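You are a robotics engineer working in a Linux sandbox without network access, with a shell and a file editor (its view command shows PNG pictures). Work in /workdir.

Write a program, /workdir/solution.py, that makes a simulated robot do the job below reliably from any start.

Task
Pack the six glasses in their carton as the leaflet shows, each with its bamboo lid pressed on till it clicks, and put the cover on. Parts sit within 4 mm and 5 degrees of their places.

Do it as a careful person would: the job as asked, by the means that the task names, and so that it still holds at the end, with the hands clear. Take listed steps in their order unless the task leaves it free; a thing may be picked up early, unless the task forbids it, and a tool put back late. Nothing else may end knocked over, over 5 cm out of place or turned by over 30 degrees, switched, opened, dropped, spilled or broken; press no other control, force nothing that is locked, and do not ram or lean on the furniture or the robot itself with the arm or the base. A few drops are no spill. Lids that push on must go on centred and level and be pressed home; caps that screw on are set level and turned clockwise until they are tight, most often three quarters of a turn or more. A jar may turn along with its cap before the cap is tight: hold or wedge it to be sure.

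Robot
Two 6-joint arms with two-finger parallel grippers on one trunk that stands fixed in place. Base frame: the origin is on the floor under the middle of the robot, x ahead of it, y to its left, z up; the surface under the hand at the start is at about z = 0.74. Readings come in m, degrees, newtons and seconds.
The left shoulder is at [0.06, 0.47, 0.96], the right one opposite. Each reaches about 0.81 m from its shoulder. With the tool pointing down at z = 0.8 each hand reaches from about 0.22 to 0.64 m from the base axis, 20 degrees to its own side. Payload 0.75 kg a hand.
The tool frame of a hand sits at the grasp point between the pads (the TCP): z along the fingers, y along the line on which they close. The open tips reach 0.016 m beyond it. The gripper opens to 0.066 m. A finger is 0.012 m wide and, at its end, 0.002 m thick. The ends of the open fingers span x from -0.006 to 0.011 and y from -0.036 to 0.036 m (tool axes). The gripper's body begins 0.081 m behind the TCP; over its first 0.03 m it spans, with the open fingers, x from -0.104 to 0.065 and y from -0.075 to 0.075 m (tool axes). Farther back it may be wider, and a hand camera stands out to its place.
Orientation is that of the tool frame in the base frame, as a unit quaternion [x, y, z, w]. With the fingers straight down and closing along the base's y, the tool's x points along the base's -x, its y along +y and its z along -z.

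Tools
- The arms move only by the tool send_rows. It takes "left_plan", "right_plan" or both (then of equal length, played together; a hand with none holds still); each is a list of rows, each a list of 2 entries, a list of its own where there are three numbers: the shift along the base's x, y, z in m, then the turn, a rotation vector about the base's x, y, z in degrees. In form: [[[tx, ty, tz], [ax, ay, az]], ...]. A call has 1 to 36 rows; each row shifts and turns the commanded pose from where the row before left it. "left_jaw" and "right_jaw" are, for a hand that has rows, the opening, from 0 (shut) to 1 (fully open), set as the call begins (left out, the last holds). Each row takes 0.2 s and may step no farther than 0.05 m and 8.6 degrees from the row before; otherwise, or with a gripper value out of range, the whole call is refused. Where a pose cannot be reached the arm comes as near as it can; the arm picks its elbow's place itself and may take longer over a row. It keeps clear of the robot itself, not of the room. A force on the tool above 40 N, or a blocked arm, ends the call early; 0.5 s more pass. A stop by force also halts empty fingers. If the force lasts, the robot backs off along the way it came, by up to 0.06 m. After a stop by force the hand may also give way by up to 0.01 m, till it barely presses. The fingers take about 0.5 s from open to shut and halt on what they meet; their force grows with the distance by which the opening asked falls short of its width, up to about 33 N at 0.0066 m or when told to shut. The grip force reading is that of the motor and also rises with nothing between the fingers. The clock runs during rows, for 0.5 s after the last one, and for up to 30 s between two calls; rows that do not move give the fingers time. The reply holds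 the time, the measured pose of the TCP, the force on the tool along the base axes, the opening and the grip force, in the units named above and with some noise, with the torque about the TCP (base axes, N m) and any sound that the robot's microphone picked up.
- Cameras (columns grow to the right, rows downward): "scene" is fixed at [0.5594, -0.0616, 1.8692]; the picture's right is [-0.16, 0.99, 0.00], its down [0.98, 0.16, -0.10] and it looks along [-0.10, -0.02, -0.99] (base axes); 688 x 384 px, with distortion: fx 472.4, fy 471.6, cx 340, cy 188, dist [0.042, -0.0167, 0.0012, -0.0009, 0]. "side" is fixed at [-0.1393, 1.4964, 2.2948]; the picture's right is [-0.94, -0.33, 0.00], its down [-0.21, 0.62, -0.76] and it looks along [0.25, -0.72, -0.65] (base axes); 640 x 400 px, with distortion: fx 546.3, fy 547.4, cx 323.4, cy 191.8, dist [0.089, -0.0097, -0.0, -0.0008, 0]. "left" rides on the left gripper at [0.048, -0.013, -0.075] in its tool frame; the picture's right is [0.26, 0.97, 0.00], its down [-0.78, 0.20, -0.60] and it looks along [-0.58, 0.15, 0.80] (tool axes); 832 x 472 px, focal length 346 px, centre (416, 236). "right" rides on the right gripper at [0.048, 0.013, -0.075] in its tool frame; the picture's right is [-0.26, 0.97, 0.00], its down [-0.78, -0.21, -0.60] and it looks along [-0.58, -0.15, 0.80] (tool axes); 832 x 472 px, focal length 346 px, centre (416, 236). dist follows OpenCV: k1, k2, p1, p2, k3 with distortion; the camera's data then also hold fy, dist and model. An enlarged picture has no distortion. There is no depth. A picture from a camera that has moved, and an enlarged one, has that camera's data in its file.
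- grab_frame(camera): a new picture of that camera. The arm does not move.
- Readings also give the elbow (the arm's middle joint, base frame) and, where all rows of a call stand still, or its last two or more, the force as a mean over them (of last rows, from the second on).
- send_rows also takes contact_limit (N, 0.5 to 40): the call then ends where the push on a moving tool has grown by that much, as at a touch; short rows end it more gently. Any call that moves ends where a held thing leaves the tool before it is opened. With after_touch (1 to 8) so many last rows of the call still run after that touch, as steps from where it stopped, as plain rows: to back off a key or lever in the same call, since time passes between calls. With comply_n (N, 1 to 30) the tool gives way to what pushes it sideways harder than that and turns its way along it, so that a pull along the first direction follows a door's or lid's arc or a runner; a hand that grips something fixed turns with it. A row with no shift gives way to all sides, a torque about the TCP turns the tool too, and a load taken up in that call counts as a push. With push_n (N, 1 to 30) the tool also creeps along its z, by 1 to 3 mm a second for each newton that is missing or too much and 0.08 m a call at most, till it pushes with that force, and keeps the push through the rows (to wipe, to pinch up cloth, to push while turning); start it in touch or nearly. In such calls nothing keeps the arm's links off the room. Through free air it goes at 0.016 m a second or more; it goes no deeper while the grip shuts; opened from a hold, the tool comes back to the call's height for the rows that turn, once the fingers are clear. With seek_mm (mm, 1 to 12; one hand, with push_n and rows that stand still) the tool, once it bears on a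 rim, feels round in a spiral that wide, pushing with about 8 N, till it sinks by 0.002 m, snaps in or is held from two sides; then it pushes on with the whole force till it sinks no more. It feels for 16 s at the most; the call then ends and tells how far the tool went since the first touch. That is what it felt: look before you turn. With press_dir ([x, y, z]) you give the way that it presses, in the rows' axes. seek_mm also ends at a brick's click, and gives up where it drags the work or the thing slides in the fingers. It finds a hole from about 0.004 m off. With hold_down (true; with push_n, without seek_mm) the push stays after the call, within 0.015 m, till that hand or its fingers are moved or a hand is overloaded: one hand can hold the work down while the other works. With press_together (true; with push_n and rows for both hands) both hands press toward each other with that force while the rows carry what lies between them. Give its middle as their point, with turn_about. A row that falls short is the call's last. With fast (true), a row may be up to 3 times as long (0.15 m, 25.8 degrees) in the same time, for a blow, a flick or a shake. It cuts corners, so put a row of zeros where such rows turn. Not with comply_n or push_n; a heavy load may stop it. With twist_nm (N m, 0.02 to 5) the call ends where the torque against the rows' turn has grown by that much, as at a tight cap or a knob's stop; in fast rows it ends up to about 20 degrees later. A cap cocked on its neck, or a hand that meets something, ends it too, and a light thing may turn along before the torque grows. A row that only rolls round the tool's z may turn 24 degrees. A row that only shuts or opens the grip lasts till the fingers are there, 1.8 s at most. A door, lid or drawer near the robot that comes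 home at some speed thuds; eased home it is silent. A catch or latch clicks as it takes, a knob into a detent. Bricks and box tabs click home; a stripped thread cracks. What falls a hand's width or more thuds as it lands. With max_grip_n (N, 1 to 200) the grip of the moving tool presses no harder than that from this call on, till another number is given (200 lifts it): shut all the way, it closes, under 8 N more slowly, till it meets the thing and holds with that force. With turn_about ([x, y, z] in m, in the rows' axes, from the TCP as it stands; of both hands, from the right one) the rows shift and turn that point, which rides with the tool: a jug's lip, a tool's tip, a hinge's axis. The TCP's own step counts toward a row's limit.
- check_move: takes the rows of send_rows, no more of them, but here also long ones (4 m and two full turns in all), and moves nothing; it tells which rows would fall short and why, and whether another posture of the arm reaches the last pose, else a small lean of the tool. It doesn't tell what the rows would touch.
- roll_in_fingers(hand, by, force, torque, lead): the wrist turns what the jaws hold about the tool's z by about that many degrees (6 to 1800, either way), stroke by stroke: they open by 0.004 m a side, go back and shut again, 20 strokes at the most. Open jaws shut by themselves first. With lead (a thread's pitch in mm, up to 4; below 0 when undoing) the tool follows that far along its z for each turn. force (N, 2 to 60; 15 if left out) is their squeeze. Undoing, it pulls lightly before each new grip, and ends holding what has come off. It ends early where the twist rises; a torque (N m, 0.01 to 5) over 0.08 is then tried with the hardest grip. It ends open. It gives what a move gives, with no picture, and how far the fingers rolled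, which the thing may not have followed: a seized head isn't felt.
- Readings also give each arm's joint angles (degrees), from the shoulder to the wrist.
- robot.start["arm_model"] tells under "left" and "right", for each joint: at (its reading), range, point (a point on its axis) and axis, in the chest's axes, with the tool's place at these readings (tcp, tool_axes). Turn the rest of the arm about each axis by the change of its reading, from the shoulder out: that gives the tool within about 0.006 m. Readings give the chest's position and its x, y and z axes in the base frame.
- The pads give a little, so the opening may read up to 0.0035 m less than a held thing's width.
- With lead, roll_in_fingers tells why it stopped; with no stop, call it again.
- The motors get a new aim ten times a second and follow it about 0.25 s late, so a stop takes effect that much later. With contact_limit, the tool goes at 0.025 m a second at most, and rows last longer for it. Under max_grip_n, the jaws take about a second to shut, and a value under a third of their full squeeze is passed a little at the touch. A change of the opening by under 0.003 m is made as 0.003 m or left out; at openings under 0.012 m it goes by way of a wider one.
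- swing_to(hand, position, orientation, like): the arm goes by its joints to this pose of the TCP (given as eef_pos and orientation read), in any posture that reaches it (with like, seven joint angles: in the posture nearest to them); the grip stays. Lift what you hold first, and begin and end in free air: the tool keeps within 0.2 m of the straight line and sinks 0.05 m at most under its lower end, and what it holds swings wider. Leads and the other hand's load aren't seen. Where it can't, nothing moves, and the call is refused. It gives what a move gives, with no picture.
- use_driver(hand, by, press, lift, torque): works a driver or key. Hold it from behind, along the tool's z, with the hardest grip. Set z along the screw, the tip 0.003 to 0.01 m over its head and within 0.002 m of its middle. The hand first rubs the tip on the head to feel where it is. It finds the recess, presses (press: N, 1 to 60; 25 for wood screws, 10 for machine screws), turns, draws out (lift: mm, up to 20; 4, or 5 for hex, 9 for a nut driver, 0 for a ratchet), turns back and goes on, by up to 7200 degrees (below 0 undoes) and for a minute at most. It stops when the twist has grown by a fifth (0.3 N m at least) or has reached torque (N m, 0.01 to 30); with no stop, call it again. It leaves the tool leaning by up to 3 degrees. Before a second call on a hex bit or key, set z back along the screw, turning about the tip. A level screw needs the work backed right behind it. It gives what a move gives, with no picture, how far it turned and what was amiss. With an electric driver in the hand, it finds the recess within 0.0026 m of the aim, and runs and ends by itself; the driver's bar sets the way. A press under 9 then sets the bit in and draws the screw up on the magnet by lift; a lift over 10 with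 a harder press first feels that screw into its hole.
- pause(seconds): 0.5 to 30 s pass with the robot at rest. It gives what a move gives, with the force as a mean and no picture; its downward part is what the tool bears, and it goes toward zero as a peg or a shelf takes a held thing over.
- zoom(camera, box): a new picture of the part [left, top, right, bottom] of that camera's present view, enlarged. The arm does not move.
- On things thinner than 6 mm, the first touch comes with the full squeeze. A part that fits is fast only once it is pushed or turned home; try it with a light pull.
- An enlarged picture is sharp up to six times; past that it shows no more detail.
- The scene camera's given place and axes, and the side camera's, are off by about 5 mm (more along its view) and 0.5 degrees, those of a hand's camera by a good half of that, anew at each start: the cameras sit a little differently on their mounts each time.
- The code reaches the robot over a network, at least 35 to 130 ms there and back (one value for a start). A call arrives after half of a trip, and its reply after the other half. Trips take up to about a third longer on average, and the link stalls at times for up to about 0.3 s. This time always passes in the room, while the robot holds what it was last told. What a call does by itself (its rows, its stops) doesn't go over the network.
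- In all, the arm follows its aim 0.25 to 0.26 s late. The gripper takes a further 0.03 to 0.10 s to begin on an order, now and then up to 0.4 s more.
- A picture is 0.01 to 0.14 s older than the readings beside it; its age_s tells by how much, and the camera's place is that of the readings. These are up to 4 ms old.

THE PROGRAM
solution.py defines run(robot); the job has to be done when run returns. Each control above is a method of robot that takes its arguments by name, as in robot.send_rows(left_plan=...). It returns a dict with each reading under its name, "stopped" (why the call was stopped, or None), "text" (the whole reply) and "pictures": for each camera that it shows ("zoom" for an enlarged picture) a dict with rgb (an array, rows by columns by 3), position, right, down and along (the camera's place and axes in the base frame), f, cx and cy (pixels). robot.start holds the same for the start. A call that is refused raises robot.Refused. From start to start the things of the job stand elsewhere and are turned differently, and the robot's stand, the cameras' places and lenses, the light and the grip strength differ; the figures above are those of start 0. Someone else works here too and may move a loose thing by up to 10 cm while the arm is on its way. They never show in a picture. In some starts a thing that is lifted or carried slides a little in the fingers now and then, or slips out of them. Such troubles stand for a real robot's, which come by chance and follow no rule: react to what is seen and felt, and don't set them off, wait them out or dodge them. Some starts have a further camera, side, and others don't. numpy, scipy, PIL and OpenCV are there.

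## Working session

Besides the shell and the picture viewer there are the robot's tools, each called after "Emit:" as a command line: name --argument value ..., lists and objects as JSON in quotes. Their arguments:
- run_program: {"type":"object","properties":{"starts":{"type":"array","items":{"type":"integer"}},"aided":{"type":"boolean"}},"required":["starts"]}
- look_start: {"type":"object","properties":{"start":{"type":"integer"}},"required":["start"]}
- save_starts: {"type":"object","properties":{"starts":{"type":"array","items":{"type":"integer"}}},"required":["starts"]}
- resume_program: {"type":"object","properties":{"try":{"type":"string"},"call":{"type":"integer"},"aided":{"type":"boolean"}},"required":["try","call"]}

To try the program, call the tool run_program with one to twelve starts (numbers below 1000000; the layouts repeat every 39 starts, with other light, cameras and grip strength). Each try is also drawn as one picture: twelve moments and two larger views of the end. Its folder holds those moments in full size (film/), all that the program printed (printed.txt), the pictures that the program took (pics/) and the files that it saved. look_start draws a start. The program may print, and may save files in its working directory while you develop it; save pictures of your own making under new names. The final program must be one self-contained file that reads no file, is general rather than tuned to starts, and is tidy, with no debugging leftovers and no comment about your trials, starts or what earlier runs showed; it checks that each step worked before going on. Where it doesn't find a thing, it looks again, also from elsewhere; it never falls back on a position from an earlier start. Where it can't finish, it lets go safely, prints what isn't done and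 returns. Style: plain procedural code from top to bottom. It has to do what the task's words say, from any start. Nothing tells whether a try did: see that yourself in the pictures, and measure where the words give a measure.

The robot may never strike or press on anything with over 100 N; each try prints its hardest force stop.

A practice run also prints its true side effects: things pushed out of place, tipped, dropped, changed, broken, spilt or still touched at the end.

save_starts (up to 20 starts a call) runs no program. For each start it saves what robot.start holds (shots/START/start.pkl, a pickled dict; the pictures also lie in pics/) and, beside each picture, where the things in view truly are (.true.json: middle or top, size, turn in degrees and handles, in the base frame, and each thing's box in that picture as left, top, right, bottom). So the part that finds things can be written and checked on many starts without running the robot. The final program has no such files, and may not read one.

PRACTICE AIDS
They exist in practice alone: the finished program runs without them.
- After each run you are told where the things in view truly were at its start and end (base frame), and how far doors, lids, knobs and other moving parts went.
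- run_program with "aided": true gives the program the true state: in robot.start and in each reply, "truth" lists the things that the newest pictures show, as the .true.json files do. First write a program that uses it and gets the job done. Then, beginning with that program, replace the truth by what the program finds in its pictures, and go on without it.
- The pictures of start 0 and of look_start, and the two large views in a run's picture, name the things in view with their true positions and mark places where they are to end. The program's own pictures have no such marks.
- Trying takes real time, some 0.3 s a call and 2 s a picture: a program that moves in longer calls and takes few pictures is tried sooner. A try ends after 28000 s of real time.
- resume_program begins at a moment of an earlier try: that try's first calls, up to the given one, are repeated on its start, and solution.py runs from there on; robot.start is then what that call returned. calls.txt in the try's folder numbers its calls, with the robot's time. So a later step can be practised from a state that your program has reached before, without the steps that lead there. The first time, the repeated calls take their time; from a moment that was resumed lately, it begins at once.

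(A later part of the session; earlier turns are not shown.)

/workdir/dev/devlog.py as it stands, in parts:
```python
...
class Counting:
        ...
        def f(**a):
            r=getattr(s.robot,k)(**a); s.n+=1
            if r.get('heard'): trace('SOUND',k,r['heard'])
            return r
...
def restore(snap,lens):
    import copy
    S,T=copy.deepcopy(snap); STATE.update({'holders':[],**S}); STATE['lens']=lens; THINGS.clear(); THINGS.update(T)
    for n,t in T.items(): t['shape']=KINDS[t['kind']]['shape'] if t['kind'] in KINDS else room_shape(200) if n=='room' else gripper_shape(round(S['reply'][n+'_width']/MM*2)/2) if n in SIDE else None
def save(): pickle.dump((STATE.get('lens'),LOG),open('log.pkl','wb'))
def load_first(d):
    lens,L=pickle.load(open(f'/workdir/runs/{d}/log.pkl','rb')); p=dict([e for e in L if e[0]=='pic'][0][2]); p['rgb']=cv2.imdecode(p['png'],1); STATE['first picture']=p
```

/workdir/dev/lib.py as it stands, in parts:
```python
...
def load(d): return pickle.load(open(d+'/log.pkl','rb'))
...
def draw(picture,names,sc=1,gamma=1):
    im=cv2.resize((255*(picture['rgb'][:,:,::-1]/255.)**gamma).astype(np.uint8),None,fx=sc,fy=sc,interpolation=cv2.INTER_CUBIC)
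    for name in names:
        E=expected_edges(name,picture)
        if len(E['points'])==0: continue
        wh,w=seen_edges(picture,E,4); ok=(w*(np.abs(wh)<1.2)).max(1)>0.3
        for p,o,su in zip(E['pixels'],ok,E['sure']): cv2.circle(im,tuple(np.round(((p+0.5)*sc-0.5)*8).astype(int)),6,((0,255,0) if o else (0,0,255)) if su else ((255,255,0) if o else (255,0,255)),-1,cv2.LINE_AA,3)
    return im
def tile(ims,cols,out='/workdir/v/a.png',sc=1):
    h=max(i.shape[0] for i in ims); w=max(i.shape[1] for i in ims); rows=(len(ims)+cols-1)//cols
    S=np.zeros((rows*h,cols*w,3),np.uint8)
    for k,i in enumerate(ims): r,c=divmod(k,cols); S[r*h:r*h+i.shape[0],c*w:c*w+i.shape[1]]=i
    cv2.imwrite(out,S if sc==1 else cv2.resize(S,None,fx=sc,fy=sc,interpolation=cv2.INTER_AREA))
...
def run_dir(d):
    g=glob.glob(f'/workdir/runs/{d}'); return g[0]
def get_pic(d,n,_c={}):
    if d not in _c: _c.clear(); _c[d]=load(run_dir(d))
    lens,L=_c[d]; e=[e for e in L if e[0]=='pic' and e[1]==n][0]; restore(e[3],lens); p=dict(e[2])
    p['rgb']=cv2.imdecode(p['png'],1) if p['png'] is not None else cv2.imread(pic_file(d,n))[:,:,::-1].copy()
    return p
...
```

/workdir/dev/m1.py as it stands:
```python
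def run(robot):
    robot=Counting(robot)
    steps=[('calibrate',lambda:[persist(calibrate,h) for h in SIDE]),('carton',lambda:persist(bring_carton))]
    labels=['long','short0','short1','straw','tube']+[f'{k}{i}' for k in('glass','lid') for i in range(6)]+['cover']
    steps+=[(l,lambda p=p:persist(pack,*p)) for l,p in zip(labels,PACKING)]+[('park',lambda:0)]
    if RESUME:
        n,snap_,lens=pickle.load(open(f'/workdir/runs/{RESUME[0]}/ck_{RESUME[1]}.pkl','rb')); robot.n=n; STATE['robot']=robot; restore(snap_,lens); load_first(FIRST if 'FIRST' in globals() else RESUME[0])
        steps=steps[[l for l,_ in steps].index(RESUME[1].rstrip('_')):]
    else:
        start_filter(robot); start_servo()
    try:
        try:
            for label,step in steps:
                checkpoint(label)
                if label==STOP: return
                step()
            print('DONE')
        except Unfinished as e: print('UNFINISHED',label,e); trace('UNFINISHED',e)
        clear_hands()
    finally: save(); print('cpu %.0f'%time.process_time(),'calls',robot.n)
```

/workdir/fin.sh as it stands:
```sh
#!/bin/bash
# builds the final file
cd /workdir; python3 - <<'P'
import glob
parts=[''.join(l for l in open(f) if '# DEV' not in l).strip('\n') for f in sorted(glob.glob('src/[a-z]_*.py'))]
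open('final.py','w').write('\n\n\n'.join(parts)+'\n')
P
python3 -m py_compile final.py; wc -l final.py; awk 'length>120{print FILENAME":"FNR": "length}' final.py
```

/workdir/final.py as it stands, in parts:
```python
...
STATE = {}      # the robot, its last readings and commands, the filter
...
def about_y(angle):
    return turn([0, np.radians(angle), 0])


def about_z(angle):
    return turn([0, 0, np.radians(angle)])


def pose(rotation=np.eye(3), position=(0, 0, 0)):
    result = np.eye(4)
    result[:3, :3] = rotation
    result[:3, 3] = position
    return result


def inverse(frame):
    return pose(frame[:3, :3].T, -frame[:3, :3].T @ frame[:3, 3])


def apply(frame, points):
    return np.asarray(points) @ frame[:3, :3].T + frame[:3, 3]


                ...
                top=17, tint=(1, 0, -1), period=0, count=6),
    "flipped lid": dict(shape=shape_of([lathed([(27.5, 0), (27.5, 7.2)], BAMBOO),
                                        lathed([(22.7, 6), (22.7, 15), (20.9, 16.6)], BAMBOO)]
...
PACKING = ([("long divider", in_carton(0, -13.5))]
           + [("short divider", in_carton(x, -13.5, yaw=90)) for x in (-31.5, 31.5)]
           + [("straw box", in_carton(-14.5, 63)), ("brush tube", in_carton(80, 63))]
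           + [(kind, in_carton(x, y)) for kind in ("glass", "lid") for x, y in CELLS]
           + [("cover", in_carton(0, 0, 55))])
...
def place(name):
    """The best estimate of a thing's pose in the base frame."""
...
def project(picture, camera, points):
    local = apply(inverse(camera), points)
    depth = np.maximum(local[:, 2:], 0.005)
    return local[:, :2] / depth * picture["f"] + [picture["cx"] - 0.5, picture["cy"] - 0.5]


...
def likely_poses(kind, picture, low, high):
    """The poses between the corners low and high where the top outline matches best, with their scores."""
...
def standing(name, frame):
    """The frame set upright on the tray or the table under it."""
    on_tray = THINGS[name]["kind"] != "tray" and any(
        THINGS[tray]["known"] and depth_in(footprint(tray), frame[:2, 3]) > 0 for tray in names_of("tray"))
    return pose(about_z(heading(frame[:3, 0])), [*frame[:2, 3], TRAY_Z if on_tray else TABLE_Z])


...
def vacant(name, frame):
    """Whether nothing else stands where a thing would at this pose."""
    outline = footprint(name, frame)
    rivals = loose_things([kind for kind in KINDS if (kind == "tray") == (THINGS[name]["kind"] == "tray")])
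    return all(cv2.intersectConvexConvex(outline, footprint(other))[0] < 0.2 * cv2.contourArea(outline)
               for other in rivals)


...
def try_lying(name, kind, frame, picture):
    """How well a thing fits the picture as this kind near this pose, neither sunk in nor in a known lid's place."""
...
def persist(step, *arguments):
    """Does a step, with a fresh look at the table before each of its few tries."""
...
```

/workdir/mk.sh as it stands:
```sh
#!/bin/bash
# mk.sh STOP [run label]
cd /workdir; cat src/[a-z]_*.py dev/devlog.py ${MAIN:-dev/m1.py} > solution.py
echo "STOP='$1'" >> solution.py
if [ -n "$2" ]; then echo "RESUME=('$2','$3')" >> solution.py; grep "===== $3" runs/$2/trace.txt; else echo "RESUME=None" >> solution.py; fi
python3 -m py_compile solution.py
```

Emit:
resume_program --try "051_start1035" --call 83

```text
start 1035: the program ran to its end; ended at 517 s after 282 calls; force stops 0; side effects: none; picture: runs/053_start1035/film.png
truly, at the start (base frame, m): six-cell carton middle [0.407, 0.027, 0.779], turned 0.0 degrees; small can glass middle [0.461, 0.383, 0.801], turned 90.0 degrees; small can glass middle [0.462, 0.288, 0.801], turned 130.0 degrees; small can glass middle [0.463, 0.193, 0.801], turned 170.0 degrees; small can glass middle [0.547, 0.384, 0.801], turned -150.0 degrees; small can glass middle [0.695, 0.289, 0.796], turned 2.0 degrees; small can glass middle [0.549, 0.194, 0.801], turned -70.0 degrees; long divider middle [0.387, -0.304, 0.785], turned -89.0 degrees; short divider middle [0.349, -0.305, 0.785], turned -89.0 degrees; short divider middle [0.311, -0.305, 0.785], turned -89.0 degrees; straw box middle [0.514, -0.449, 0.795], turned 1.0 degrees; brush tube middle [0.354, -0.445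, 0.801], turned 91.0 degrees; carton cover middle [0.512, -0.297, 0.796], turned -89.0 degrees; small bamboo lid middle [0.375, 0.383, 0.753], turned 90.0 degrees; small bamboo lid middle [0.376, 0.288, 0.753], turned 145.0 degrees; small bamboo lid middle [0.377, 0.193, 0.753], turned -160.0 degrees
truly, at the end (base frame, m): six-cell carton middle [0.348, 0.009, 0.779], turned -179.0 degrees; small can glass middle [0.461, 0.383, 0.801], turned 90.0 degrees; small can glass middle [0.462, 0.288, 0.801], turned 130.0 degrees; small can glass middle [0.463, 0.193, 0.801], turned 170.0 degrees; small can glass middle [0.547, 0.384, 0.801], turned -150.0 degrees; small can glass middle [0.695, 0.289, 0.796], turned 2.0 degrees; small can glass middle [0.549, 0.194, 0.801], turned -70.0 degrees; long divider middle [0.347, 0.023, 0.784], turned 1.0 degrees; short divider middle [0.315, 0.022, 0.784], turned 91.0 degrees; short divider middle [0.379, 0.023, 0.784], turned 91.0 degrees; straw box middle [0.362, -0.053, 0.794], turned -179.0 degrees; brush tube middle [0.268, -0.055, 0.8], turned -88.0 degrees; carton cover middle [0.512, -0.31, 0.796], turned -90.0 degrees; small bamboo lid middle [0.375, 0.383, 0.753], turned 90.0 degrees; small bamboo lid middle [0.376, 0.288, 0.753], turned 145.0 degrees; small bamboo lid middle [0.377, 0.193, 0.753], turned -160.0 degrees
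mishap something beside the long divider has been moved
DONE
```

```bash
cd /workdir; ./fin.sh; cp final.py solution.py; grep -n "MISHAP\|MISSING\|placed" runs/053_start1035/trace.txt | cut -c1-170; sed -n '/^def run/,$p' dev/m7.py; head -30 runs/042_start134/trace.txt | cut -c1-160; ls runs/042_start134 runs/044_start143; ls -d runs/*start134 runs/*start143
```

```text
1899 final.py
3:  86   146 check cor:7 sh1:86 sh2:92 bre:68 MISSING
4:  86   146 MISHAP something beside the long divider has been moved
5:  94   158 check can:82 cor:27 lor:59 sh1:94 sh2:94 stx:87 bre:78 gl1:97 gl2:96 gl3:95 gl4:84 gl5:77 gl6:83 li1:97 li2:90 li3:93 li4:94 li5:96 li6:88 MISSING
20: 128   198 placed cover off 1.1 height 0.0 lean 0.0
42: 169   253 placed long divider off 1.1 height 0.1 lean 0.1
64: 217   313 placed short divider 1 off 0.2 height 0.3 lean 0.0
88: 275   388 placed short divider 2 off 1.4 height 0.5 lean 0.1
106: 321   452 placed straw box off 0.7 height 0.1 lean 0.4
124: 365   516 placed brush tube off 1.6 height 0.7 lean 0.8
def run(robot):
    d=[d for d in CASES if abs(pickle.load(open(f'/workdir/runs/{d}/ck_glass4.pkl','rb'))[1][0]['reply']['time']-robot.start['time'])<0.5][0]
    n,snap_,lens=pickle.load(open(f'/workdir/runs/{d}/ck_glass4.pkl','rb')); robot=Counting(robot,n); STATE['robot']=robot; restore(snap_,lens); load_first(d)
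    rng=np.random.default_rng(n)
    try:
        STATE['failures']=0
        for name in loose_things(['glass']):
            try: drop(name,rng)
            except Mishap as e: trace('MISHAP',e)
        for p in PACKING[9:11]: persist(pack,*p)
        print('DONE')
    except Unfinished as e: print('UNFINISHED',e)
    finally: save()
CASES=['033_start133','033_start134','033_start136','033_start143']
 553   773 plan glass 3 left tilt 20.0 score 1.66 yaw -30 to 60
 557   784  look left glass 3:0.94
 559   786  look left glass 3:0.90
 560   789  at grip [ 0.6 -0.6  0.9]
 561   790  width 55.1 25.1
 563   800 DROP glass 3 [0.46 0.28 0.78] axis -133.993910167801 59.051276642723614
 566   811 plan glass 6 left tilt 30.0 score 1.27 yaw -15 to -105
 569   818  look left glass 6:0.92
 571   821  look left glass 6:0.92
 574   826  at grip [-0.9  0.5 -0.4]
 575   828  width 54.6 24.6
 578   839 DROP glass 6 [0.54 0.38 0.79] axis -116.5813809232114 59.025064159070396
 593   851 glass 0.67 0.61 0.61 0.57
 599   873 survey glass 3 [0.39 0.25 0.77] [0.64 0.8 ]
 606   896 survey glass 6 [0.51 0.32 0.77] [0.63 0.79]
 607   902 plan glass 3 left tilt 10.0 score 1.63 yaw -141 to 30
 610   915  look left glass 3:0.74
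 612   917  look left glass 3:0.78
 614   921  at grip [0.3 0.2 0.3]
 615   923  width 54.5 25.5
 617   926  look left glass 3:0.62
 620   941  look left glass 3:0.70
 620   941   off 1.5 height 20.8 lean 89.5 Fz -0.9 slip [ 0.63 -0.05 -0.76] [ 1.03  0.34 -0.26]
 622   945   push 1.5 [ 1.65 -0.68] 1.4
 623   945  look left glass 3:0.72
 623   945   off 1.6 height -0.7 lean 89.9 Fz 1.4 slip [ 0.56 -0.04 -0.68] [ 1.23  0.4  -0.28]
 628   951  look left glass 3:0.51
 630   958  look left glass 3:1.00
 630   958 placed glass 3 off 55.2 height -26.0 lean 0.0
 630   958 plan glass 3 left tilt 20.0 score 0.76 yaw -105 to -45
runs/042_start134:
calls.txt
film
film.png
log.pkl
pics
printed.txt
solution.py
trace.txt

runs/044_start143:
calls.txt
film
film.png
log.pkl
pics
printed.txt
solution.py
trace.txt
runs/033_start134
runs/033_start143
runs/042_start134
runs/044_start143
```

```bash
cd /workdir; grep "===== glass4" runs/033_start134/trace.txt runs/033_start143/trace.txt; MAIN=dev/m7.py ./mk.sh none
```

```text
runs/033_start134/trace.txt: 553   773 ===== glass4
runs/033_start143/trace.txt: 526   755 ===== glass4
```

Emit:
resume_program --try "033_start134" --call 553

```text
start 134: the program ran to its end; ended at 1812 s after 423 calls; force stops 0; side effects: none; picture: runs/054_start134/film.png
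truly, at the start (base frame, m): six-cell carton middle [0.506, -0.06, 0.779], turned -161.0 degrees; small can glass middle [0.479, 0.336, 0.801], turned 91.0 degrees; small can glass middle [0.459, 0.242, 0.801], turned 143.0 degrees; small can glass middle [0.482, 0.146, 0.801], turned 171.0 degrees; small can glass middle [0.565, 0.337, 0.801], turned -149.0 degrees; small can glass middle [0.676, 0.218, 0.796], turned 175.0 degrees; small can glass middle [0.568, 0.147, 0.801], turned -69.0 degrees; long divider middle [0.39, -0.323, 0.785], turned -91.0 degrees; short divider middle [0.352, -0.323, 0.785], turned -91.0 degrees; short divider middle [0.314, -0.322, 0.785], turned -91.0 degrees; straw box middle [0.513, -0.472, 0.795], turned -1.0 degrees; brush tube middle [0.353, -0.463, 0.801], turned 89.0 degrees; carton cover middle [0.515, -0.32, 0.796], turned -91.0 degrees; small bamboo lid middle [0.393, 0.334, 0.753], turned 91.0 degrees; small bamboo lid middle [0.316, 0.003, 0.748], turned 156.0 degrees; small bamboo lid middle [0.396, 0.144, 0.753], turned -159.0 degrees
truly, at the end (base frame, m): six-cell carton middle [0.365, -0.028, 0.779], turned 179.0 degrees; small can glass middle [0.365, -0.044, 0.8], turned -28.0 degrees; small can glass middle [0.428, -0.046, 0.8], turned -171.0 degrees; small can glass middle [0.365, 0.018, 0.8], turned 81.0 degrees; small can glass middle [0.43, 0.017, 0.8], turned -179.0 degrees; small can glass middle [0.527, 0.335, 0.802], turned 85.0 degrees; small can glass middle [0.494, 0.25, 0.773], turned -32.0 degrees; long divider middle [0.365, -0.014, 0.784], turned -1.0 degrees; short divider middle [0.334, -0.013, 0.784], turned 90.0 degrees; short divider middle [0.397, -0.014, 0.784], turned 90.0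 degrees; straw box middle [0.378, -0.089, 0.794], turned 179.0 degrees; brush tube middle [0.285, -0.089, 0.8], turned -91.0 degrees; carton cover middle [0.515, -0.32, 0.796], turned -91.0 degrees; small bamboo lid middle [0.394, 0.334, 0.753], turned 91.0 degrees; small bamboo lid middle [0.55, 0.239, 0.753], turned -174.0 degrees; small bamboo lid middle [0.396, 0.144, 0.753], turned -159.0 degrees
UNFINISHED cannot find: glass 6
```

```bash
cd /workdir; ./fin.sh; cp final.py solution.py; head -70 runs/054_start134/trace.txt | cut -c1-170
```

```text
1899 final.py
 553   773 plan glass 3 left tilt 15.0 score 1.69 yaw -30 to 45
 557   784  look left glass 3:0.92
 562   791  look left glass 3:0.94
 563   793  at grip [-0.5  1.1 -0.3]
 564   795  width 55.1 24.5
 566   805 DROP glass 3 [0.43 0.2  0.78] axis 61.48091432722518 56.94936368194978
 570   819 plan glass 6 left tilt 35.0 score 1.35 yaw -15 to 45
 573   826  look left glass 6:0.94
 577   832  look left glass 6:0.91
 578   834  at grip [ 1.2 -0.8 -0.2]
 579   835  width 54.6 24.8
 582   847 DROP glass 6 [0.54 0.38 0.79] axis -116.4914850539576 59.37202241386734
 597   859 glass 1.00 0.66 0.63 0.57
 603   880 survey glass 3 [0.49 0.26 0.77] [0.77 0.64]
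 603   880 found fallen glass [488.88 255.47 745.55] 0.4168901407740893
 610   903 survey glass 6 [ 0.51 -0.46  0.77] [0.34 0.32]
 617   922 survey glass 6 [ 0.56 -0.46  0.77] [0.34 0.35]
 624   941 survey glass 6 [ 0.53 -0.46  0.77] [0.37 0.4 ]
 631   960 survey glass 6 [ 0.21 -0.67  0.76] [0.17 0.11]
 634   968 glass
 637   976 glass
 640   986 glass
 643   998 glass
 646  1009 glass
 649  1020 glass
 652  1028 glass 0.61 0.56
 655  1034 glass
 656  1038 MISHAP cannot find: glass 6
 668  1038 glass 0.68 0.65 0.52
 674  1058 survey glass 6 [ 0.51 -0.46  0.77] [0.32 0.32]
 681  1077 survey glass 6 [ 0.56 -0.46  0.77] [0.34 0.33]
 688  1096 survey glass 6 [ 0.53 -0.46  0.77] [0.39 0.36]
 695  1114 survey glass 6 [ 0.21 -0.67  0.76] [0.13 0.13]
 698  1123 glass
 701  1131 glass
 704  1141 glass
 707  1153 glass 0.49
 710  1164 glass
 713  1174 glass
 716  1183 glass 0.60 0.51
 719  1189 glass
 720  1192 MISHAP cannot find: glass 6
 732  1192 glass 0.69 0.63 0.53
 738  1213 survey glass 6 [ 0.51 -0.46  0.77] [0.4  0.34]
 745  1231 survey glass 6 [ 0.56 -0.47  0.77] [0.34 0.36]
 752  1250 survey glass 6 [ 0.49 -0.46  0.77] [0.37 0.4 ]
 759  1269 survey glass 6 [ 0.21 -0.67  0.76] [0.17 0.18]
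 762  1277 glass
 765  1285 glass
 768  1295 glass
 771  1307 glass 0.49
 774  1318 glass
 777  1328 glass
 780  1337 glass 0.56 0.54
 783  1343 glass
 784  1346 MISHAP cannot find: glass 6
 796  1346 glass 0.67 0.64 0.58
 802  1367 survey glass 6 [ 0.56 -0.46  0.77] [0.36 0.32]
 809  1386 survey glass 6 [ 0.51 -0.46  0.77] [0.34 0.39]
 816  1404 survey glass 6 [ 0.53 -0.46  0.77] [0.4  0.34]
 823  1424 survey glass 6 [ 0.21 -0.67  0.76] [0.17 0.13]
 826  1432 glass
 829  1440 glass
 832  1451 glass
 835  1462 glass 0.42
 838  1474 glass
 841  1484 glass
 844  1492 glass 0.60 0.60
 847  1499 glass
 848  1502 MISHAP cannot find: glass 6
```

View /workdir/runs/054_start134/film.png

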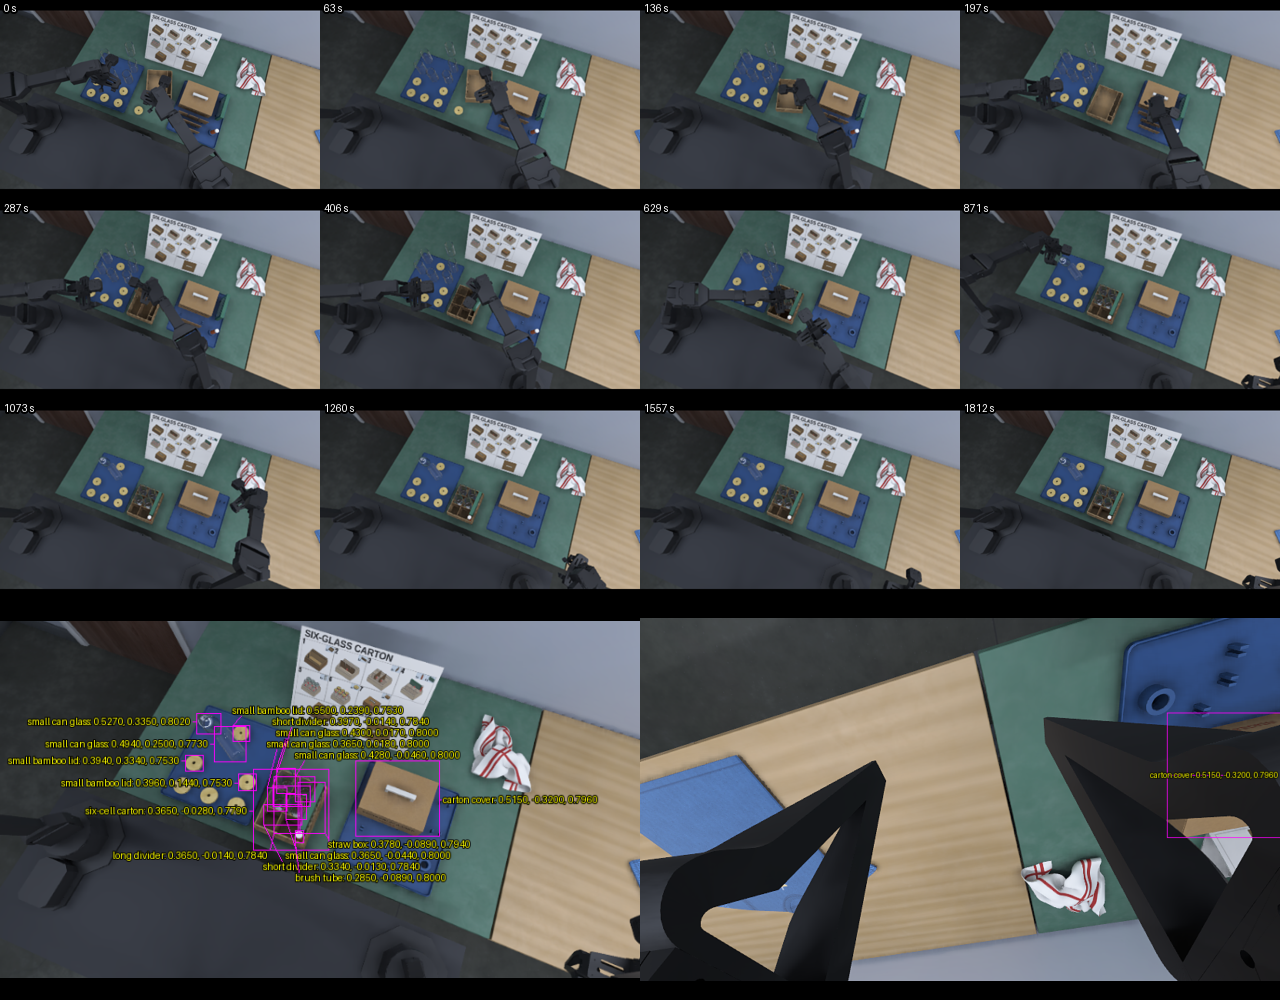

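```bash
cd /workdir/dev; cat > t9.py <<'EOF'
from lib import *
R='054_start134'; L=load(run_dir(R))[1]; ns=[e[1] for e in L if e[0]=='pic' and 582<e[1]<=670]; print(ns)
ims=[]
for n in ns:
    p=get_pic(R,n); cam=place(p['camera'])
    pts=np.array([[0.527,0.335,0.745],[0.527,0.335,0.86]])
    c=project(p,cam,pts); m=c.mean(0).astype(int)
    if not(0<m[0]<p['rgb'].shape[1] and 0<m[1]<p['rgb'].shape[0]) or apply(inverse(cam),pts)[0,2]<0: continue
    r=int(0.1*p['f']/np.linalg.norm(cam[:3,3]-pts.mean(0)))
    im=np.pad(draw(p,[],1),((600,600),(600,600),(0,0)))[m[1]+600-r:m[1]+600+r,m[0]+600-r:m[0]+600+r]
    im=cv2.resize(im,(450,450),interpolation=cv2.INTER_CUBIC); cv2.putText(im,str(n),(5,20),0,0.7,(0,255,255)); ims.append(im)
tile(ims[:8],4)
EOF
python3 t9.py
```

```text
[597, 599, 601, 603, 606, 608, 610, 613, 615, 617, 620, 622, 624, 627, 629, 631, 634, 637, 640, 643, 646, 649, 652, 655, 668, 670]
```

View /workdir/v/a.png

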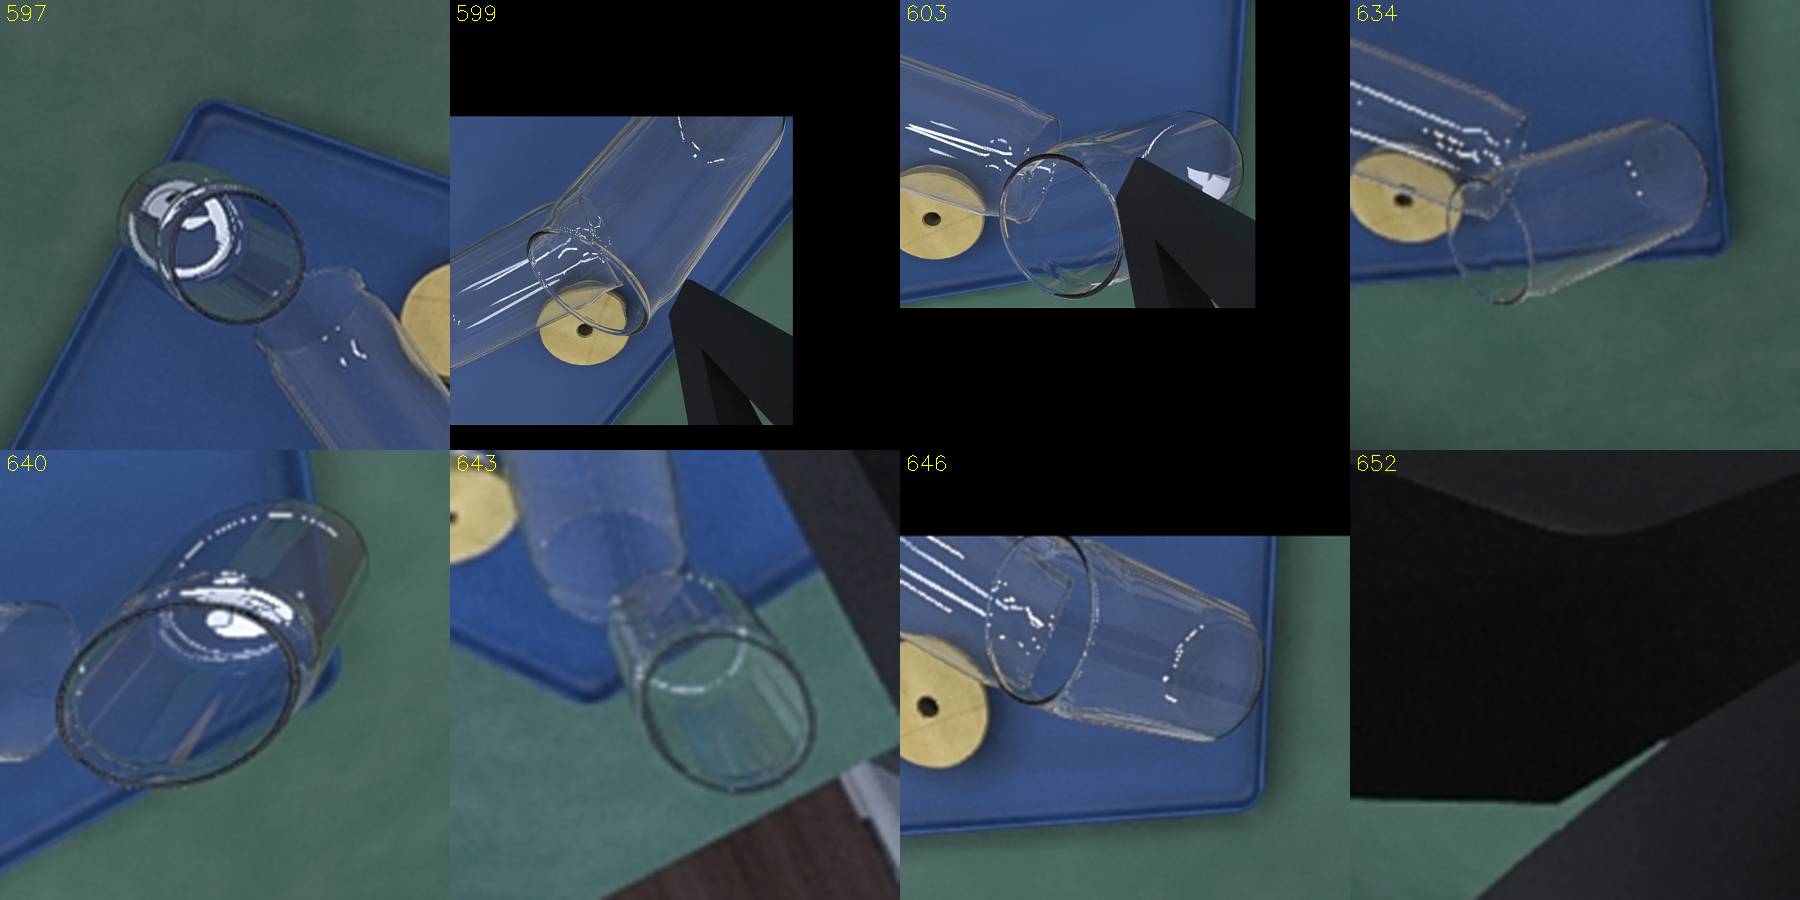

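```bash
cd /workdir; for d in runs/0[2-5]*; do [ -f $d/trace.txt ] || continue; head -1 $d/trace.txt | grep -q "0     0" || continue; awk -v d=$d '/=====/{l=$4} / plan /{nm=$4" "$5} /STOPPED.*left the tool/{s=s" "l"("nm")"} END{print d, s}' $d/trace.txt | tr '\n' ' '; grep -o "DONE\|UNFINISHED.*" $d/printed.txt | head -1 | tr '\n' ' '; echo; done > /tmp/sl.txt; wc -l /tmp/sl.txt; grep "(" /tmp/sl.txt; echo; grep UNFIN /tmp/sl.txt | grep -v "("
```

```text
51 /tmp/sl.txt
runs/021_start64  carton(carton right) UNFINISHED glass2 cannot find: carton 
runs/031_start50  lid5(lid 3) UNFINISHED lid5 the lid 3 is not where it was 
runs/031_start84  cover(cover right) DONE 
runs/033_start137  carton(carton right) glass1(glass 3) DONE 
runs/033_start141  carton(carton right) glass3(glass 5) UNFINISHED glass3 cannot find: glass 5 
runs/051_start1028  carton(carton right) DONE 
runs/051_start1029  lid4(lid 4) lid4(lid 4) DONE 
runs/051_start1031  lid2(lid 6) DONE 

runs/021_start40  UNFINISHED cover the cover is not where it was let go 
runs/021_start44  UNFINISHED carton cannot find: lid 6 
runs/021_start45  UNFINISHED glass5 cannot find: glass 3 
runs/031_start103  UNFINISHED long no grip takes the long divider to its place 
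runs/046_start1024  UNFINISHED glass3 no grip takes the glass 3 to its place 
```

```bash
cd /workdir; for d in runs/0*; do [ -f $d/trace.txt ] || continue; awk -v d=$d '/ plan /{nm=$4" "$5; c[$4]++} /STOPPED.*left the tool/{print "SLIP",d,nm} END{for(k in c) print "N",k,c[k]}' $d/trace.txt; done > /tmp/sl2.txt; grep SLIP /tmp/sl2.txt; awk '$1=="N"{s[$2]+=$3} END{for(k in s) print k,s[k]}' /tmp/sl2.txt; head -5 runs/045_start1014/calls.txt; grep -c . runs/045_start10*/calls.txt; grep -l "left the tool" runs/045*/* 2>/dev/null
```

```text
SLIP runs/017_start28 lid 1
SLIP runs/018_start28 glass 1
SLIP runs/018_start7 lid 6
SLIP runs/021_start64 carton right
SLIP runs/031_start50 lid 3
SLIP runs/031_start84 cover right
SLIP runs/033_start137 carton right
SLIP runs/033_start137 glass 3
SLIP runs/033_start141 carton right
SLIP runs/033_start141 glass 5
SLIP runs/051_start1028 carton right
SLIP runs/051_start1029 lid 4
SLIP runs/051_start1029 lid 4
SLIP runs/051_start1031 lid 6
straw 64
lid 366
long 75
short 133
glass 497
carton 87
brush 72
cover 59
1 0.8 s swing_to
2 7.0 s send_rows
3 7.7 s swing_to
4 12.5 s send_rows
5 12.6 s zoom
runs/045_start1014/calls.txt:948
runs/045_start1015/calls.txt:964
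runs/045_start1016/calls.txt:1105
runs/045_start1017/calls.txt:924
runs/045_start1018/calls.txt:933
runs/045_start1019/calls.txt:1065
runs/045_start1020/calls.txt:974
runs/045_start1021/calls.txt:920
runs/045_start1022/calls.txt:900
runs/045_start1023/calls.txt:1036
runs/045_start1024/calls.txt:865
runs/045_start1025/calls.txt:1011
runs/045_start1014/solution.py
runs/045_start1015/solution.py
runs/045_start1016/solution.py
runs/045_start1017/solution.py
runs/045_start1018/solution.py
runs/045_start1019/solution.py
runs/045_start1020/solution.py
runs/045_start1021/solution.py
runs/045_start1022/solution.py
runs/045_start1023/solution.py
runs/045_start1024/solution.py
runs/045_start1025/solution.py
```

```bash
cd /workdir; grep -n "DROPPED\|=====\|MISHAP" runs/047_start133/trace.txt | head -20 | cut -c1-120; cd dev; python3 - <<'EOF'
from lib import *
L=load(run_dir('047_start133'))[1]; print([(e[1],e[2]['camera'][:2]) for e in L if e[0]=='pic' and e[1]>860][:40])
p=get_pic('054_start134',597); print([(round(s,2),f[:2,3].round(3)) for s,f in likely_poses('glass',p,(0.2,-0.7),(0.85,0.62)) if vacant('glass 6',f)][:8])
EOF
```

```text
1: 698   870 ===== lid1
10: 723   906 DROPPED 7 0
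11: 723   906 MISHAP in carry test 0.066
12: 723   906 MISHAP test
36: 782  1006 ===== lid2
45: 808  1046 DROPPED 0 -14
46: 808  1046 MISHAP in carry test 0.066
47: 808  1046 MISHAP test
71: 864  1138 ===== lid3
80: 892  1178 DROPPED 24 -24
81: 892  1178 MISHAP in carry test 0.066
82: 892  1178 MISHAP test
92: 936  1287 MISHAP cannot find: lid 3
102: 978  1384 MISHAP cannot find: lid 3
112:1020  1481 MISHAP cannot find: lid 3
122:1062  1578 MISHAP cannot find: lid 3
132:1104  1675 MISHAP cannot find: lid 3
[(870, 'sc'), (875, 'le'), (879, 'le'), (885, 'le'), (886, 'ri'), (906, 'sc'), (909, 'le'), (910, 'ri'), (914, 'le'), (917, 'ri'), (920, 'le'), (923, 'ri'), (926, 'le'), (929, 'ri'), (932, 'le'), (935, 'ri'), (948, 'sc'), (951, 'le'), (952, 'ri'), (956, 'le'), (959, 'ri'), (962, 'le'), (965, 'ri'), (968, 'le'), (971, 'ri'), (974, 'le'), (977, 'ri'), (990, 'sc'), (993, 'le'), (994, 'ri'), (998, 'le'), (1001, 'ri'), (1004, 'le'), (1007, 'ri'), (1010, 'le'), (1013, 'ri'), (1016, 'le'), (1019, 'ri'), (1032, 'sc'), (1035, 'le')]
[(np.float32(0.4), array([0.495, 0.297])), (np.float32(0.37), array([ 0.799, -0.496])), (np.float32(0.34), array([0.362, 0.284])), (np.float32(0.34), array([0.286, 0.282])), (np.float32(0.32), array([0.29 , 0.203])), (np.float32(0.3), array([ 0.796, -0.537])), (np.float32(0.3), array([ 0.741, -0.514]))]
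```

```bash
cd /workdir; cat > dev/m11.py <<'EOF'
def run(robot):
    d,n,first,k0,k1='047_start133',906,'033_start133',14,15
    lens,L=pickle.load(open(f'/workdir/runs/{d}/log.pkl','rb')); e=[e for e in L if e[0]=='pic' and e[1]==n][0]
    robot=Counting(robot,n); restore(e[3],lens); STATE['robot']=robot; load_first(first)
    try:
        for p in PACKING[k0:k1]: persist(pack,*p)
        print('DONE')
    except Unfinished as e: print('UNFINISHED',e)
    finally: save()
EOF
MAIN=dev/m11.py ./mk.sh none
```

```text
(no output)
```

Emit:
resume_program --try "047_start133" --call 906

```text
start 133: the program ran to its end; ended at 1441 s after 144 calls; force stops 6, the hardest at 53 N; side effects: six lid is still touched; picture: runs/055_start133/film.png
truly, at the start (base frame, m): six-cell carton middle [0.466, -0.07, 0.779], turned -21.0 degrees; small can glass middle [0.464, 0.339, 0.801], turned 90.0 degrees; small can glass middle [0.464, 0.244, 0.801], turned 130.0 degrees; small can glass middle [0.464, 0.149, 0.801], turned 170.0 degrees; small can glass middle [0.55, 0.339, 0.801], turned -150.0 degrees; small can glass middle [0.55, 0.244, 0.801], turned -110.0 degrees; small can glass middle [0.736, 0.246, 0.796], turned -32.0 degrees; long divider middle [0.385, -0.335, 0.785], turned -90.0 degrees; short divider middle [0.347, -0.335, 0.785], turned -90.0 degrees; short divider middle [0.309, -0.335, 0.785], turned -90.0 degrees; straw box middle [0.51, -0.482, 0.795], turned 0.0 degrees; brush tube middle [0.35, -0.475, 0.801], turned 90.0 degrees; carton cover middle [0.51, -0.33, 0.796], turned -90.0 degrees; small bamboo lid middle [0.378, 0.338, 0.753], turned 90.0 degrees; small bamboo lid middle [0.378, 0.244, 0.753],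 turned 145.0 degrees; small bamboo lid middle [0.378, 0.149, 0.753], turned -160.0 degrees
truly, at the end (base frame, m): six-cell carton middle [0.353, -0.019, 0.779], turned 179.0 degrees; small can glass middle [0.353, -0.038, 0.8], turned 121.0 degrees; small can glass middle [0.416, -0.039, 0.8], turned 160.0 degrees; small can glass middle [0.356, 0.023, 0.8], turned 141.0 degrees; small can glass middle [0.289, -0.036, 0.8], turned -135.0 degrees; small can glass middle [0.419, 0.022, 0.8], turned 145.0 degrees; small can glass middle [0.291, 0.026, 0.8], turned 88.0 degrees; long divider middle [0.354, -0.007, 0.784], turned -1.0 degrees; short divider middle [0.322, -0.006, 0.784], turned 90.0 degrees; short divider middle [0.385, -0.006, 0.784], turned 89.0 degrees; straw box middle [0.366, -0.082, 0.794], turned 179.0 degrees; brush tube middle [0.272, -0.082, 0.8], turned -90.0 degrees; carton cover middle [0.51, -0.33, 0.796], turned -90.0 degrees; small bamboo lid middle [0.419, 0.023, 0.865], turned -49.0 degrees; small bamboo lid middle [0.378, 0.244, 0.753], turned 145.0 degrees; small bamboo lid middle [0.378, 0.148, 0.753], turned -163.0 degrees
UNFINISHED stopped in row 13 (left hand): the force on the tool passed its limit at 42 N (the readings are from after the stop); the commanded pose is now the measured one
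```

```bash
cd /workdir; cut -c1-190 runs/055_start133/trace.txt | head -90
```

```text
 918  1190 lid 0.58 0.46 0.37
 924  1208 survey lid 3 [0.35 0.13 0.77] [0.41 0.21 0.38 0.45 0.5  0.7  0.51 0.28]
 924  1208 found lid [356.6  130.94 753.79] 29.950868505670872
 925  1214 plan lid 3 left tilt 25.0 score 0.40 yaw -136 to -30
 929  1228  look left lid 3:0.64
 931  1230    shifted lid 3 4 0.66 > 0.54 [ 52. 106.  70. 111.]
 931  1230  look left lid 3:0.66
 932  1232  at grip [ 0.3 -0.2  0. ]
 933  1234  width 53.6 16.0
 935  1236  look left lid 3:0.56
 938  1244  look left right carton:0.79 lid 3:0.57 glass 6:0.70
 938  1244   off 1.6 height 34.2 lean 0.5 Fz -0.6 slip [-0.72  0.17 -0.87] [ 0.63 -0.89 -0.03]
 943  1250    shifted lid 3 14 0.62 > 0.54 [ 79. 156.  92. 156.]
 943  1250  look left right carton:0.77 lid 3:0.62 glass 6:0.82
 943  1250   off 1.1 height 12.8 lean 1.1 Fz 0.0 slip [-0.62  0.   -1.32] [ 1.59 -0.58 -0.52]
 946  1252    shifted glass 6 4 0.83 > 0.00 [  0. 114.  82. 114.]
 946  1252  look left right carton:0.81 lid 3:0.61 glass 6:0.83
 946  1252   off 1.2 height 7.7 lean 1.1 Fz 1.4 slip [-0.48 -0.07 -1.56] [ 1.54 -1.   -0.45]
 947  1254   stall 2 7.7 to 3.0 reached 7.3 3.2
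 950  1256  look left right carton:0.80 lid 3:0.60 glass 6:0.80
 950  1256   off 1.6 height 9.6 lean 1.1 Fz -1.6 slip [-0.25 -0.18 -1.81] [ 1.24 -2.54 -0.41]
 954  1259  look left right carton:0.75 lid 3:0.59 glass 6:0.82
 954  1259   off 0.5 height 12.9 lean 0.4 Fz -1.0 slip [-0.28 -0.19 -1.67] [ 1.09 -2.62 -0.48]
 957  1262    shifted lid 3 4 0.59 > 0.31 [ 44. 151.  93. 168.]
 957  1262  look left right carton:0.76 lid 3:0.59 glass 6:0.74
 957  1262   off 2.3 height 6.9 lean 5.8 Fz 0.3 slip [-0.21 -0.09 -0.89] [ 1.25 -8.26  1.31]
 958  1265   push 0 [1.33 4.23] -0.1
 960  1265    shifted lid 3 4 0.67 > 0.00 [  0. 149. 111. 179.]
 960  1265  look left right carton:0.78 lid 3:0.67 glass 6:-
 960  1265   off 2.0 height 5.9 lean 7.0 Fz -0.1 slip [-0.38  0.09  0.53] [ -1.49 -14.81   1.37]
 961  1269   push 1.5 [1.94 2.37] 0.4
 963  1269    shifted lid 3 4 0.69 > 0.00 [  0. 159. 118. 192.]
 963  1269  look left right carton:0.81 lid 3:0.69 glass 6:0.42
 963  1269   off 1.2 height 4.9 lean 6.3 Fz 0.4 slip [-0.14  0.01  0.62] [ -2.97 -21.32   1.18]
 964  1273   push 4 [1.83 1.77] 5.3
 966  1273    shifted lid 3 4 0.67 > 0.00 [  0. 156. 115. 188.]
 966  1273  look left right carton:0.79 lid 3:0.67 glass 6:0.52
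 966  1273   off 1.1 height 3.9 lean 5.6 Fz 5.3 slip [-0.01 -0.13  0.75] [ -4.71 -26.8    1.16]
 972  1279  look left right carton:0.81 lid 3:0.69 glass 6:0.41
 972  1279 placed lid 3 off 2.0 height 2.4 lean 3.7
 976  1288   press 13 [-5.9  0.2 -6.2] [-0.1, 0.1, 21.6]
 977  1291   press 21 [-5.8  0.6 -6. ] [-2.7, 4.0, 32.1]
 978  1294 STOPPED left stopped in row 15 (left hand): the force on the tool passed its limit at 40 N (the readings are from after the stop); the commanded pose is now the measured one
 978  1294 MISHAP stopped in row 15 (left hand): the force on the tool passed its limit at 40 N (the readings are from after the stop); the commanded pose is now the measured one
 988  1309 check can:86 cor:100 li4:98 li6:98 
 988  1309 plan lid 3 left tilt 5.0 score 0.73 yaw -135 to -45
 992  1323   press 13 [-1.   0.2 -8.2] [-1.7, 1.2, 23.1]
 993  1326   press 21 [-1.4  0.6 -8.1] [-2.7, 2.5, 30.4]
 994  1330 STOPPED left stopped in row 14 (left hand): the force on the tool passed its limit at 49 N (the readings are from after the stop); the commanded pose is now the measured one
 994  1330 MISHAP stopped in row 14 (left hand): the force on the tool passed its limit at 49 N (the readings are from after the stop); the commanded pose is now the measured one
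1002  1338 check can:87 cor:100 li4:99 li6:97 
1002  1338 plan lid 3 left tilt 10.0 score 0.91 yaw 45 to -45
1006  1352   press 13 [-2.7  2.3 -8. ] [-1.4, 0.5, 21.5]
1007  1356   press 21 [-2.5  2.6 -7.9] [-2.0, 2.1, 29.6]
1008  1359 STOPPED left stopped in row 13 (left hand): the force on the tool passed its limit at 44 N (the readings are from after the stop); the commanded pose is now the measured one
1008  1359 MISHAP stopped in row 13 (left hand): the force on the tool passed its limit at 44 N (the readings are from after the stop); the commanded pose is now the measured one
1016  1367 check can:85 cor:100 li4:99 li6:97 
1016  1367 plan lid 3 right tilt 10.0 score 1.10 yaw 45 to 45
1021  1382   press 13 [-3.2 -0.1 -8. ] [-0.7, 0.1, 26.1]
1022  1386   press 21 [-2.9 -0.3 -8. ] [-6.3, -8.6, 27.9]
1023  1389 STOPPED right stopped in row 12 (right hand): the force on the tool passed its limit at 53 N (the readings are from after the stop); the commanded pose is now the measured one
1023  1389 MISHAP stopped in row 12 (right hand): the force on the tool passed its limit at 53 N (the readings are from after the stop); the commanded pose is now the measured one
1031  1397 check can:87 cor:100 li4:98 li6:97 
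1031  1397 plan lid 3 left tilt 0.0 score 1.35 yaw -45 to 45
1036  1412   press 13 [-0.1 -0.5 -8.1] [-3.6, 1.9, 23.1]
1037  1415 STOPPED left stopped in row 14 (left hand): the force on the tool passed its limit at 40 N (the readings are from after the stop); the commanded pose is now the measured one
1037  1415 MISHAP stopped in row 14 (left hand): the force on the tool passed its limit at 40 N (the readings are from after the stop); the commanded pose is now the measured one
1045  1424 check can:84 cor:100 li4:99 li6:98 
1045  1424 plan lid 3 left tilt 5.0 score 1.53 yaw -45 to -45
1049  1438   press 13 [-1.9 -0.2 -8.4] [-1.1, 1.8, 24.0]
1050  1441 STOPPED left stopped in row 13 (left hand): the force on the tool passed its limit at 42 N (the readings are from after the stop); the commanded pose is now the measured one
1050  1441 MISHAP stopped in row 13 (left hand): the force on the tool passed its limit at 42 N (the readings are from after the stop); the commanded pose is now the measured one
```

View /workdir/runs/055_start133/film.png

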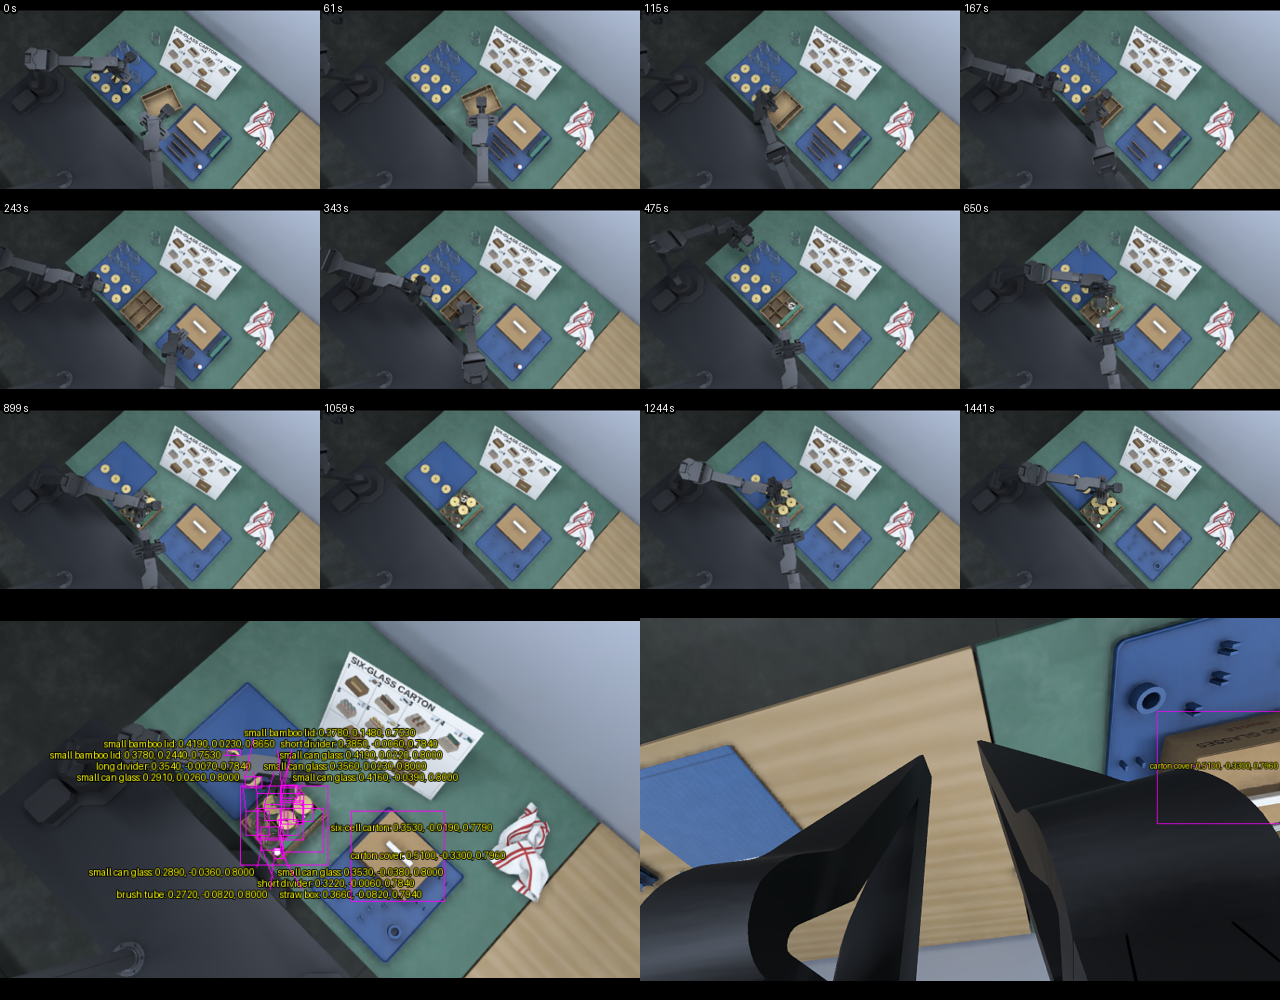

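```bash
cd /workdir/dev; cat > t10.py <<'EOF'
from lib import *
R='055_start133'; L=load(run_dir(R))[1]; ns=[e[1] for e in L if e[0]=='pic' and 918<e[1]<=972]; print(ns)
ims=[]
for n in (920,922,924,931,938,971,972):
    try: p=get_pic(R,n)
    except Exception: continue
    cam=place(p['camera']); pt=apply(place('lid 3'),[(0,0,0.008)]); m=project(p,cam,pt)[0].astype(int)
    r=int(0.06*p['f']/np.linalg.norm(cam[:3,3]-pt[0]))
    im=np.pad(draw(p,[],1),((600,600),(600,600),(0,0)))[m[1]+600-r:m[1]+600+r,m[0]+600-r:m[0]+600+r]
    im=cv2.resize(im,(400,400),interpolation=cv2.INTER_CUBIC); cv2.putText(im,str(n),(5,20),0,0.7,(0,255,255)); ims.append(im)
tile(ims,4)
cocked = [pose()]+[pose(about_z(yaw) @ about_y(20), (0, 0, 0.008)) for yaw in range(0, 360, 60)]
for n in (920,922,924):
    p=get_pic(R,n); spot=standing('lid 3',place('lid 3'))
    for k in ('lid','flipped lid'): print(n,k,np.round([try_lying('lid 3',k,spot@c,p) for c in cocked],2))
EOF
python3 t10.py
```

```text
[920, 922, 924, 929, 931, 935, 937, 938, 942, 943, 945, 946, 949, 950, 953, 954, 956, 957, 959, 960, 962, 963, 965, 966, 971, 972]
920 lid [0.29 0.28 0.34 0.37 0.66 0.   0.26]
920 flipped lid [0.1  0.17 0.16 0.24 0.41 0.84 0.18]
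922 lid [0.59 0.42 0.68 0.82 0.72 0.87 0.45]
922 flipped lid [0.35 0.2  0.16 0.39 0.32 0.93 0.  ]
924 lid [0.35 0.43 0.37 0.56 0.74 0.67 0.42]
924 flipped lid [0.2  0.14 0.13 0.2  0.17 0.18 0.15]
```

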